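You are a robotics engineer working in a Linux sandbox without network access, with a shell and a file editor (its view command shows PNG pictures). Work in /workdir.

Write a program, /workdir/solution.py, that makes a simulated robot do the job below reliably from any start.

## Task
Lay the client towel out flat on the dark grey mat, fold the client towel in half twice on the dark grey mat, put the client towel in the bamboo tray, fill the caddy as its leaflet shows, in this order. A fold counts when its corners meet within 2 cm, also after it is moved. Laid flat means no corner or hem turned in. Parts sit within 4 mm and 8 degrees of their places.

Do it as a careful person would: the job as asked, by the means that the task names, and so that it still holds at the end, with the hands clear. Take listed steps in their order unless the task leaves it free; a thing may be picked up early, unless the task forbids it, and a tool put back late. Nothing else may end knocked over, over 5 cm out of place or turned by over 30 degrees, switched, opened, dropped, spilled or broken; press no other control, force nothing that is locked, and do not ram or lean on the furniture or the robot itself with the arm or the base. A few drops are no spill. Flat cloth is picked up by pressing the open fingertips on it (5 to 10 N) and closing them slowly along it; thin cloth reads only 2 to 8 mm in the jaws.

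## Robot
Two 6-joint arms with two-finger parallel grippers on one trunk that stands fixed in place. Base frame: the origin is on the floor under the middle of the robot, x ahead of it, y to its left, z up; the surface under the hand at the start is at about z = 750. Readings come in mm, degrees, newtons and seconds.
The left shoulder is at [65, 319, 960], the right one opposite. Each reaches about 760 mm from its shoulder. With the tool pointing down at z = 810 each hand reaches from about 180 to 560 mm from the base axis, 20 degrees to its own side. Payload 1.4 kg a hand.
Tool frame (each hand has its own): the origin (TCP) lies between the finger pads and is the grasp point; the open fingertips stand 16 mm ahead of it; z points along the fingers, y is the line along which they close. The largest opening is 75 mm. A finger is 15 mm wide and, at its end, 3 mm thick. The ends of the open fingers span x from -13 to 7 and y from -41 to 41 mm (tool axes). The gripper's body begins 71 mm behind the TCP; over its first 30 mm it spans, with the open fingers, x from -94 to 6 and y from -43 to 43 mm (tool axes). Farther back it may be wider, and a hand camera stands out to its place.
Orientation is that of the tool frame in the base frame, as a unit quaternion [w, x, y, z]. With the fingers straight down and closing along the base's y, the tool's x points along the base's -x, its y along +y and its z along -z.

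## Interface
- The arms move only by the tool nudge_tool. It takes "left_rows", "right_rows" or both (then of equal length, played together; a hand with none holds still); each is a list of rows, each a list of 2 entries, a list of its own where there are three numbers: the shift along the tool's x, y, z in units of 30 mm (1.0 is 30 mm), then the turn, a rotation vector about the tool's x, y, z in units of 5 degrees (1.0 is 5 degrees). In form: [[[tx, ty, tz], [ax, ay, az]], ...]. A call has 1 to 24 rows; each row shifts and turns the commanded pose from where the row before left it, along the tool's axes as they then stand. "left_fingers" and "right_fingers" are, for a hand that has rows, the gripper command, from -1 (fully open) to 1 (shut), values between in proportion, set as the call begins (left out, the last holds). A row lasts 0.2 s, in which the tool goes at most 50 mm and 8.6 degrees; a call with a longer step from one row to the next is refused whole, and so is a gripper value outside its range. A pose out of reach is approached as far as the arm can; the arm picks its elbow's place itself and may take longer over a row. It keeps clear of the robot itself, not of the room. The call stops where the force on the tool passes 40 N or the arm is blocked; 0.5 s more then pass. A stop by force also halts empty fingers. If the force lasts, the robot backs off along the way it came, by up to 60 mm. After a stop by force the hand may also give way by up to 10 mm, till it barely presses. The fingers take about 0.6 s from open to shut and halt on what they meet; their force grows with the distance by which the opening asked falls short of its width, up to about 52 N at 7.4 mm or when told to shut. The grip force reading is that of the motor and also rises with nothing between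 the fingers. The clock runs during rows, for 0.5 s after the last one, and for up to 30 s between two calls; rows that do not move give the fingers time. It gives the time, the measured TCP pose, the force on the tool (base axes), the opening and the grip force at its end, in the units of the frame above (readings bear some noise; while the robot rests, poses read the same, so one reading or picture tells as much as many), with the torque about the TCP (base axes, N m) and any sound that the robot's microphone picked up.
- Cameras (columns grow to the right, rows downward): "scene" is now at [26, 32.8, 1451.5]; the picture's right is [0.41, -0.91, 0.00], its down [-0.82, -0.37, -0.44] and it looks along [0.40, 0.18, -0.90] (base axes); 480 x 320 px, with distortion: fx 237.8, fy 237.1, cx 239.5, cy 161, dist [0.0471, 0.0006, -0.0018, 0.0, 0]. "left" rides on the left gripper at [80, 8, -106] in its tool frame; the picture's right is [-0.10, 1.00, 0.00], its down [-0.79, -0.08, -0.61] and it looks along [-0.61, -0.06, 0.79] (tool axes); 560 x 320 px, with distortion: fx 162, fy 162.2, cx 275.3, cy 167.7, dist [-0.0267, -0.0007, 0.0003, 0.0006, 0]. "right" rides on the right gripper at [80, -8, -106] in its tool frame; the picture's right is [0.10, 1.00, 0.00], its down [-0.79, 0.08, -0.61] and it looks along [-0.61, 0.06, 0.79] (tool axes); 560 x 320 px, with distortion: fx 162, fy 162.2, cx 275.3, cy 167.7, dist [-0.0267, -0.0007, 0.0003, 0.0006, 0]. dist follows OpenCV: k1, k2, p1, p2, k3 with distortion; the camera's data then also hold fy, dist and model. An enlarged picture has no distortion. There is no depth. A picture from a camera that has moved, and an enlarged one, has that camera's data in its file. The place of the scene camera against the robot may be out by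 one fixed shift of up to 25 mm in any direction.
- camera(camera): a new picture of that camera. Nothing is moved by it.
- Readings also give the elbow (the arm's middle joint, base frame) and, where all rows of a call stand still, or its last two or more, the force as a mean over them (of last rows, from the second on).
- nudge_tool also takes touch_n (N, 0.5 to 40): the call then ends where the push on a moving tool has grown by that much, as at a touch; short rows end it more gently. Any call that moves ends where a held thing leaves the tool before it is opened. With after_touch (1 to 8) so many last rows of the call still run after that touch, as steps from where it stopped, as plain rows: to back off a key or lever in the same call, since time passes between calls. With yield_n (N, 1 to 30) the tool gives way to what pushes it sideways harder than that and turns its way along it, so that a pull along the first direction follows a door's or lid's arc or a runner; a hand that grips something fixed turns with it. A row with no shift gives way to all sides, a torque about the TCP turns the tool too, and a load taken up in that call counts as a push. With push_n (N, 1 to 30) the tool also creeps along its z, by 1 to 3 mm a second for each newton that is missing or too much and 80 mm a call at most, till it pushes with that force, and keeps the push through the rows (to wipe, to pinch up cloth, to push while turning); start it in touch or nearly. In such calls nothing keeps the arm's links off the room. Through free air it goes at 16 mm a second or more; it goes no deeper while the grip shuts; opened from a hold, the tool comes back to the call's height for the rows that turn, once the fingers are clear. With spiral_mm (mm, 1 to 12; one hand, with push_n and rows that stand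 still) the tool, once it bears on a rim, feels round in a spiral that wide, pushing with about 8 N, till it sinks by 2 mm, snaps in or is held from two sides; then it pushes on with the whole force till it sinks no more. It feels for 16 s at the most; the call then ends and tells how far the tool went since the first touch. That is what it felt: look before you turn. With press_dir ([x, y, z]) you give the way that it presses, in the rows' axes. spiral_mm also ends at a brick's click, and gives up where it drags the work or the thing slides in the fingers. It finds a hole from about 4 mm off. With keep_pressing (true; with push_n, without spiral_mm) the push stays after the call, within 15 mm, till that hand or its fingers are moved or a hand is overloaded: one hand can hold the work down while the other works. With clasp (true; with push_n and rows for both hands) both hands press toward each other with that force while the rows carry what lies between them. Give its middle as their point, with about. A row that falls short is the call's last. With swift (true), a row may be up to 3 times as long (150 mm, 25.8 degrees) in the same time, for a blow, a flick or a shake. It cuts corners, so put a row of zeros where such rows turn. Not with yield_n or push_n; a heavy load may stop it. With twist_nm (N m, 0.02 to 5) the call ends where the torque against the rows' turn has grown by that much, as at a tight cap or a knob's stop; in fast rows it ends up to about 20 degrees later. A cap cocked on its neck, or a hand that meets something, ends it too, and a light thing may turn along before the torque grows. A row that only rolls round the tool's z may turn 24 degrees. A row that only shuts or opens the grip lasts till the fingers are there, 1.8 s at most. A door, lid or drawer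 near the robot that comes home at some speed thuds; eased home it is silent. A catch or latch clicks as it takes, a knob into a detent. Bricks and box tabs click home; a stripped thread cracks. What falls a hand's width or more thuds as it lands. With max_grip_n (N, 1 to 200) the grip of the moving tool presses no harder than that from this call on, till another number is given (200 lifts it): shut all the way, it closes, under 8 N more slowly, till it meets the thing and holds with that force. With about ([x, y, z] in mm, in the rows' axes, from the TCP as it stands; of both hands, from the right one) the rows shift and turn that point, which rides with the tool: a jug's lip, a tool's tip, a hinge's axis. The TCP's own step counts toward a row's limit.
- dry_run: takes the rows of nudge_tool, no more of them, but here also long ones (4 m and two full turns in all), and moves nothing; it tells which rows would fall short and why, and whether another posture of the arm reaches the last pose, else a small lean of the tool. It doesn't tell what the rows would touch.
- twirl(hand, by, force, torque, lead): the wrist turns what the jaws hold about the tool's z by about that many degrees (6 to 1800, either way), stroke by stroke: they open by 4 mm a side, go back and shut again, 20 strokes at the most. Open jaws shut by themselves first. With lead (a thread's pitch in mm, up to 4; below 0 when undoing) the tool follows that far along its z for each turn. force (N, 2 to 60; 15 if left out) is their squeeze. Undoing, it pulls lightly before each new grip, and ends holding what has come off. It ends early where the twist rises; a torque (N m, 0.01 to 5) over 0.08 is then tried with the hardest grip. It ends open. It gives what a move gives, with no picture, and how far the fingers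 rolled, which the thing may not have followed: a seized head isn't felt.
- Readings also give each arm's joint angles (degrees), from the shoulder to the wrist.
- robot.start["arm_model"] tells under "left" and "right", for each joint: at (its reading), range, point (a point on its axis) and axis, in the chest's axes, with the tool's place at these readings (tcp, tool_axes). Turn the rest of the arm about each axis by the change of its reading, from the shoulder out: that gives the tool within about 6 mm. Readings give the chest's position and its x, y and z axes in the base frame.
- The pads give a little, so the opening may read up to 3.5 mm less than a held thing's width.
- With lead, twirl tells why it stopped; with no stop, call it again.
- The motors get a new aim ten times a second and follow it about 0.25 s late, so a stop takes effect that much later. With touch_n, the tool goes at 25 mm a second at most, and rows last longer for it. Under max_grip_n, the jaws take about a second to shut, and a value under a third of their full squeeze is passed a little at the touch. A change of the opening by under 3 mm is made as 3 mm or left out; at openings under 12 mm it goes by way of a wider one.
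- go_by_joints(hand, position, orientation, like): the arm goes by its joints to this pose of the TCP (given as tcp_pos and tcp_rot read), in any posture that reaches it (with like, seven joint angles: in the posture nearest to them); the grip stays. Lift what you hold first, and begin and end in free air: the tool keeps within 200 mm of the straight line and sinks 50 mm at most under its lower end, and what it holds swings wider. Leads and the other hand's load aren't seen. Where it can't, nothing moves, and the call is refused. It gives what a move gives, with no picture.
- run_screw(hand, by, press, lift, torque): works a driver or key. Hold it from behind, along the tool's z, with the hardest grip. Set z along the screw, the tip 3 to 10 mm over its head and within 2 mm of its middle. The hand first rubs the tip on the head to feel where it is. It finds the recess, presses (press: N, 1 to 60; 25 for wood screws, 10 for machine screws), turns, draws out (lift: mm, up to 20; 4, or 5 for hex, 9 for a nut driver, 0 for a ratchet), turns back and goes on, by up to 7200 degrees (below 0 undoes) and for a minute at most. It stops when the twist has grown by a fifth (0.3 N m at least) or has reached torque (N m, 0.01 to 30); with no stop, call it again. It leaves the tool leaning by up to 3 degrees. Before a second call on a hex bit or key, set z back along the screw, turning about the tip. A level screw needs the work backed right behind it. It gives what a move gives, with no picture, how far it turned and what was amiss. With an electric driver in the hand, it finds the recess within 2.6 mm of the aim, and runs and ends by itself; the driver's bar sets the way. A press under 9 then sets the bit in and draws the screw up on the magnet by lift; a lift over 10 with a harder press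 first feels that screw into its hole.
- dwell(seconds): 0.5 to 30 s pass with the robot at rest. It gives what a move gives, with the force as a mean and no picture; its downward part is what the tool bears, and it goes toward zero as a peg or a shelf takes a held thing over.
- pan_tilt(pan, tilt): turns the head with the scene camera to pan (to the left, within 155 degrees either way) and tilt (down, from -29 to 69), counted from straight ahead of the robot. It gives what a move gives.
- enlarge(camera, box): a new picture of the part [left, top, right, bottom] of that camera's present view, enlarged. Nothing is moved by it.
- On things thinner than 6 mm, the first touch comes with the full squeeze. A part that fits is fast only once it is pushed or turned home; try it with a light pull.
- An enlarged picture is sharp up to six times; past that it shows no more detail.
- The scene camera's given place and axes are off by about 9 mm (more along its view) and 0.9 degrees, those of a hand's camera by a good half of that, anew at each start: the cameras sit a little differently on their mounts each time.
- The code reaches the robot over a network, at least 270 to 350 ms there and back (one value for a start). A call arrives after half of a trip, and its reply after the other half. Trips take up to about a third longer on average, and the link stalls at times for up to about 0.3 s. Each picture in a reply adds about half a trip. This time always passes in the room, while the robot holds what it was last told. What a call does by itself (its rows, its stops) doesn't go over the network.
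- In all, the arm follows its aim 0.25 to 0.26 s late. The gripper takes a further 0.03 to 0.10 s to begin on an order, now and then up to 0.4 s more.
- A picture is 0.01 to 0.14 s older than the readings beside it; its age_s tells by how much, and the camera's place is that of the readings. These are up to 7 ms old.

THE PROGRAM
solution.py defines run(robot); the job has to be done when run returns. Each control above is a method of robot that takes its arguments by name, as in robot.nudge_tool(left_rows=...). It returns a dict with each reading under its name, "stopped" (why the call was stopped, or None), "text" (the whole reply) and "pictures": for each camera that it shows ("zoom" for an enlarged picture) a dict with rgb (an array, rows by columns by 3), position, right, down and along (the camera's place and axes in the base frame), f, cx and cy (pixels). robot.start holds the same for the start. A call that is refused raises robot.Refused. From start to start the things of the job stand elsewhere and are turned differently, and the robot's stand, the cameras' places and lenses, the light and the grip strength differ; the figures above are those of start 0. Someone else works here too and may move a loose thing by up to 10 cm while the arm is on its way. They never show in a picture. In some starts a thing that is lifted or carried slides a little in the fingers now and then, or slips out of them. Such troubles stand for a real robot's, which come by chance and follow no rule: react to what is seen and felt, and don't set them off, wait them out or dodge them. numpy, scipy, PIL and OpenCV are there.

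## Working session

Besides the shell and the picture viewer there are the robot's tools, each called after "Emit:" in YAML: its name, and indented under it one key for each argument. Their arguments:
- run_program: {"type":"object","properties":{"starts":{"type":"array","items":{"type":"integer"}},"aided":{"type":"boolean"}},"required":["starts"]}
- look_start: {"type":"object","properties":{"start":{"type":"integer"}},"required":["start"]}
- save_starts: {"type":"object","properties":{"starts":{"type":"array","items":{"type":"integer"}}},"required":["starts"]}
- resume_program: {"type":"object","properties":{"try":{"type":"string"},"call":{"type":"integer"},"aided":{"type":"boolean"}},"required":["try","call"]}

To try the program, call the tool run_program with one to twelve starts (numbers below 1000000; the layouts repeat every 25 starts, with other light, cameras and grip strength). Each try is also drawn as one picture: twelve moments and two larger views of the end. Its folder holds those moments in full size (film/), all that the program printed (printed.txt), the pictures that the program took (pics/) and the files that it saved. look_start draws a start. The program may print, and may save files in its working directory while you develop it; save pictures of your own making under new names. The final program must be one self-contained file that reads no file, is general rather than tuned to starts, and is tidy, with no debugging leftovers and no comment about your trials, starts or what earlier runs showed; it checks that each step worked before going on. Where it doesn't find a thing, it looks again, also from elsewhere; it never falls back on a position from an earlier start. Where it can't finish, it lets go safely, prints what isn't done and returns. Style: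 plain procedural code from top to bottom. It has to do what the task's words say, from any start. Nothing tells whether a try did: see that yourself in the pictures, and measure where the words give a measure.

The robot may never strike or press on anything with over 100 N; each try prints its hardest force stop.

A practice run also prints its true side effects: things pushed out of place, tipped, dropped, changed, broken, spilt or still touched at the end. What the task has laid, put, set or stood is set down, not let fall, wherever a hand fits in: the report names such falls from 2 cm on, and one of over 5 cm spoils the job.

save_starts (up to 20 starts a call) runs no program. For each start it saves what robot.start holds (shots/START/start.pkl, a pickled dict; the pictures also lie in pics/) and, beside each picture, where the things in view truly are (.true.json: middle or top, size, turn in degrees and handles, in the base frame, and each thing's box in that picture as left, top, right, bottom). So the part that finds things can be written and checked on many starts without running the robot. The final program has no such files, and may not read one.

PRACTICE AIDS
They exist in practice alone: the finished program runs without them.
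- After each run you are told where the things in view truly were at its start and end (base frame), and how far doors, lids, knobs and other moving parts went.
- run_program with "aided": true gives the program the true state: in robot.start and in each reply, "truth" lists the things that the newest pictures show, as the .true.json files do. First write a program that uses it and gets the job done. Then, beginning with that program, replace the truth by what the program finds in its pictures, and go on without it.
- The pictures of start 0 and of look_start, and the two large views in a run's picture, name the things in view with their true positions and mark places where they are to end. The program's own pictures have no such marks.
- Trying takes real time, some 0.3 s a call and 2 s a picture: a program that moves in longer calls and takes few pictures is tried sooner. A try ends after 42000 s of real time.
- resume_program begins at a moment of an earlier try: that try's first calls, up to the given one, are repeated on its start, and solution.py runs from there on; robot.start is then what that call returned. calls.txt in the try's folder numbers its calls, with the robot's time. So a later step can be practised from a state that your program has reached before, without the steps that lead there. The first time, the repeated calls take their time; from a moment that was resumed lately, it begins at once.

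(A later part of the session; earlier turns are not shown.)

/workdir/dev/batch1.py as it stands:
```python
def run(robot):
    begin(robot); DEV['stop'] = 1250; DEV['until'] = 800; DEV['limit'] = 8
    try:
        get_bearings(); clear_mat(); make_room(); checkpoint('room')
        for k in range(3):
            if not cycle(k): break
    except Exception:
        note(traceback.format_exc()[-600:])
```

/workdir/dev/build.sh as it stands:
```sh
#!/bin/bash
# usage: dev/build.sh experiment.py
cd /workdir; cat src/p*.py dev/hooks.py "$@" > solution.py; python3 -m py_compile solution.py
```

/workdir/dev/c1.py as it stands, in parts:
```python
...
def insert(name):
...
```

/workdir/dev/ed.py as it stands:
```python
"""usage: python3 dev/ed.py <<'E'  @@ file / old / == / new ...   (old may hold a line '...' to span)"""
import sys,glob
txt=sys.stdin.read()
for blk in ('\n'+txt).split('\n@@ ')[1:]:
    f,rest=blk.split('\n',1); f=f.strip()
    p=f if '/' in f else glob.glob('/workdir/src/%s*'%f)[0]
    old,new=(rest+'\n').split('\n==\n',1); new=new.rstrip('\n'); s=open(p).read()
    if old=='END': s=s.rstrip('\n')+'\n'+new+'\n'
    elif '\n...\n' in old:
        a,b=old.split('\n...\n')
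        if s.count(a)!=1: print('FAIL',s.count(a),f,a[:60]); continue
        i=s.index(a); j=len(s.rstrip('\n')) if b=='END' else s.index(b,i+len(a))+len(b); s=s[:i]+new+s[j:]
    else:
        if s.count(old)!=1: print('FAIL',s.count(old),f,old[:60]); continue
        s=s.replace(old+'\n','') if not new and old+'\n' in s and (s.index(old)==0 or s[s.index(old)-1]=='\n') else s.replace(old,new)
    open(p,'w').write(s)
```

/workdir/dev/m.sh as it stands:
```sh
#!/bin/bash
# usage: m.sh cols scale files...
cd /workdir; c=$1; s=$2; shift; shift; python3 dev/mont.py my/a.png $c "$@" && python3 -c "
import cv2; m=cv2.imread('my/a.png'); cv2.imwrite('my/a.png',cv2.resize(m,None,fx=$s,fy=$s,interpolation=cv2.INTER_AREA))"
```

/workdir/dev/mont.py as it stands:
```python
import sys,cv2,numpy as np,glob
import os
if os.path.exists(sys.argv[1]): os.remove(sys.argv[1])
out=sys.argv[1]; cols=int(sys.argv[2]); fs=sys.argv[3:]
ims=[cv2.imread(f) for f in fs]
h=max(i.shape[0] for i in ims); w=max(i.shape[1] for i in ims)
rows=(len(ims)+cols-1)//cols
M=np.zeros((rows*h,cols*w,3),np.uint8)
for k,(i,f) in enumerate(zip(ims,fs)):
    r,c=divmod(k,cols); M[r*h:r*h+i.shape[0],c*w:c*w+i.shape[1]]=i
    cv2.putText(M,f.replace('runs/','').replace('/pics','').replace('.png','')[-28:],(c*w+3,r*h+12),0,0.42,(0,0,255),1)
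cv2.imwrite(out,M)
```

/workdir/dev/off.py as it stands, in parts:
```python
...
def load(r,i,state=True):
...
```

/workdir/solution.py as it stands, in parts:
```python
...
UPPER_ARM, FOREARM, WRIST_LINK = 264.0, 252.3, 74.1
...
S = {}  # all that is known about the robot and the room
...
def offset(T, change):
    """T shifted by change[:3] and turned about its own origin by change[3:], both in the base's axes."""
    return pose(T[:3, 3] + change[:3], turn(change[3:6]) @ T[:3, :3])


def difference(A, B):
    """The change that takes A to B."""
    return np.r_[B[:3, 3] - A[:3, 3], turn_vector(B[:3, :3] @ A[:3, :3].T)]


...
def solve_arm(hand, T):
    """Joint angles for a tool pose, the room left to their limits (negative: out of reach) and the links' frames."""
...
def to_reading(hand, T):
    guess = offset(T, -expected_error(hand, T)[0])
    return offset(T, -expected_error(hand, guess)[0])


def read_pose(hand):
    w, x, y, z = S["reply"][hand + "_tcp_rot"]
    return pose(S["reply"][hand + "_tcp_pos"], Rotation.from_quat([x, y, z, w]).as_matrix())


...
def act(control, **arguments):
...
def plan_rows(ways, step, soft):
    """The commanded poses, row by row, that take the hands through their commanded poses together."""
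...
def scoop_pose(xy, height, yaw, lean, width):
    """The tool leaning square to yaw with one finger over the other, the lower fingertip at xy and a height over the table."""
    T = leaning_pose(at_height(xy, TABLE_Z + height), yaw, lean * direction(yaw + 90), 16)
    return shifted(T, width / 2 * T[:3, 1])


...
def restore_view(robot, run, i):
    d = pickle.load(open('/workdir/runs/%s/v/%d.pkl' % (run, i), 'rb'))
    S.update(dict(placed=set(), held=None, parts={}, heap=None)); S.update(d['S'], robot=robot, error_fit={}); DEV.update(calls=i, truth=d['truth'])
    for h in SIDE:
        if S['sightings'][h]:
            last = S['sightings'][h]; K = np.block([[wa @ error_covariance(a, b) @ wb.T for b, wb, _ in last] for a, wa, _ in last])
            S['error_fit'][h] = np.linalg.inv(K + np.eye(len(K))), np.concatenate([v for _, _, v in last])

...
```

Emit:
resume_program:
  try: "062_start0"
  call: 392
  aided: true

```text
start 0: the program ran to its end; ended at 906 s after 31 calls; force stops 0; side effects: towel tray was pushed out of place; client towel is still touched; picture: runs/063_start0/film.png
truly, at the start (base frame, mm): client towel middle [377.0, 177.0, 774.0], its own corners [[275.0, 150.0, 753.0], [400.0, 201.0, 753.0], [509.0, 234.0, 753.0], [272.0, 138.0, 753.0]], 22% lying open; dark grey mat top [380.0, 250.0, 750.0], turned -90.0 degrees; bamboo tray top [395.0, -98.0, 754.0], turned -110.0 degrees; manicure caddy middle [445.0, 593.0, 770.0], turned -92.0 degrees; base coat bottle middle [262.0, 658.0, 797.0], turned 111.0 degrees; cherry polish bottle middle [396.0, 388.0, 789.0], turned 161.0 degrees; top coat bottle middle [210.0, 575.0, 797.0], turned -2.0 degrees; nail prep bottle middle [337.0, 662.0, 797.0],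 turned -92.0 degrees; small oil bottle middle [247.0, 441.0, 764.0], turned 179.0 degrees; hand cream tube middle [203.0, 621.0, 800.0], turned 87.0 degrees; nail dusting brush middle [205.0, 758.0, 765.0], turned -3.0 degrees; bamboo tray middle [395.0, -98.0, 760.0], turned -110.0 degrees; caddy board middle [345.0, 596.0, 754.0], turned -92.0 degrees
truly, at the end (base frame, mm): client towel middle [393.0, 272.0, 854.0], its own corners [[458.0, 294.0, 761.0], [454.0, 287.0, 753.0], [434.0, 255.0, 753.0], [462.0, 301.0, 796.0]], 10% lying open; dark grey mat top [380.0, 250.0, 750.0], turned -90.0 degrees; manicure caddy middle [445.0, 593.0, 770.0], turned -92.0 degrees; base coat bottle middle [262.0, 658.0, 797.0], turned 111.0 degrees; cherry polish bottle middle [301.0, 751.0, 789.0], turned -158.0 degrees; top coat bottle middle [210.0, 575.0, 797.0], turned -2.0 degrees; nail prep bottle middle [337.0, 662.0, 797.0], turned -92.0 degrees; small oil bottle middle [300.0, 560.0, 797.0], turned 2.0 degrees; hand cream tube middle [203.0, 621.0, 800.0], turned 87.0 degrees; nail dusting brush middle [205.0, 758.0, 765.0], turned -3.0 degrees; caddy board middle [345.0, 596.0, 754.0], turned -92.0 degrees
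```

```bash
cd /workdir; R=$(ls -d /workdir/runs/* | tail -1); echo $R; cat $R/log.txt | grep -v "locate\|SEEN\|TOWEL [ft]\|swinging\|CLOSE" | cut -c1-150; dev/m.sh 3 0.7 $(ls $R/s_*.png | sort)
```

```text
/workdir/runs/063_start0
392|858s restored /workdir/runs/062_start0/cp_stack8.pkl 0.3
395|858s GAPS fold2 [471. 440.] [-7.  4.] [17. 15.] [ -9. -11.] z [ 3.  8. 12. 25.] max 23.0
408|884s scoop [401.8 239.8] [165.3 213.7] 1.01 5.44 w 8.2
411|891s TOWEL hang [[472, 319, 806], [461, 305, 794], [433, 283, 788], [476, 332, 842]] open 0.1 top 997.0 sides [18. 36. 65. 14.]
412|893s SHORT ['right hand out of reach, approached as far as the arm can: row 2 (row 2: joint 3 at its end (1 is at the shoulder); short by 8.0 mm a
413|895s SHORT ['right hand out of reach, approached as far as the arm can: row 3 (row 3: joint 3 at its end (1 is at the shoulder); short by 15.0 mm 
414|896s SHORT ['right hand out of reach, approached as far as the arm can: row 1 (row 1: joint 3 at its end (1 is at the shoulder); short by 7.0 mm a
415|897s SHORT ['right hand out of reach, approached as far as the arm can: row 1 (row 1: joint 3 at its end (1 is at the shoulder); short by 14.0 mm 
416|898s SHORT ['right hand out of reach, approached as far as the arm can: row 1 (row 1: joint 3 at its end (1 is at the shoulder); short by 9.0 mm a
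417|899s SHORT ['right hand out of reach, approached as far as the arm can: row 1 (row 1: joint 3 at its end (1 is at the shoulder); short by 9.0 mm a
418|900s SHORT ['right hand out of reach, approached as far as the arm can: row 1 (row 1: joint 3 at its end (1 is at the shoulder); short by 10.0 mm 
419|901s SHORT ['right hand out of reach, approached as far as the arm can: row 1 (row 1: joint 3 at its end (1 is at the shoulder); short by 10.0 mm 
420|902s SHORT ['right hand out of reach, approached as far as the arm can: row 1 (row 1: joint 3 at its end (1 is at the shoulder); short by 7.0 mm a
421|903s SHORT ['right hand out of reach, approached as far as the arm can: row 1 (row 1: joint 3 at its end (1 is at the shoulder); short by 12.0 mm 
422|904s SHORT ['right hand out of reach, approached as far as the arm can: row 1 (row 1: joint 3 at its end (1 is at the shoulder); short by 12.0 mm 
423|906s SHORT ['right hand out of reach, approached as far as the arm can: row 1 (row 1: joint 3 at its end (1 is at the shoulder); short by 8.0 mm a
423|906s y", line 1301, in hang_and_lay
    move({"right": [scoop_pose(end + [0, far], floor + height, 0, lean, 8)
    ~~~~^^^^^^^^^^^^^^^^^^^^^^^^^^^^^^^^^^^^^^^^^^^^^^^^^^^^^^^^^^^^^^^^^^
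                    for far, height, lean in ((195, 200, 55), (140, 165, 55), (50, 60, 50), (20, 30, 48), (0, 6, 45))]}, step=14, soft=True)
                    ^^^^^^^^^^^^^^^^^^^^^^^^^^^^^^^^^^^^^^^^^^^^^^^^^^^^^^^^^^^^^^^^^^^^^^^^^^^^^^^^^^^^^^^^^^^^^^^^^^^^^^^^^^^^^^^^^^^^^^^^
  File "solution.py", line 647, in move
    raise Failed("an arm cannot follow its way")
<run_path>.Failed: an arm cannot follow its way
```

View /workdir/my/a.png

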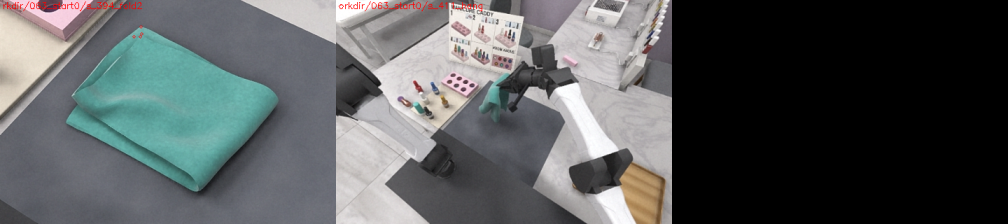

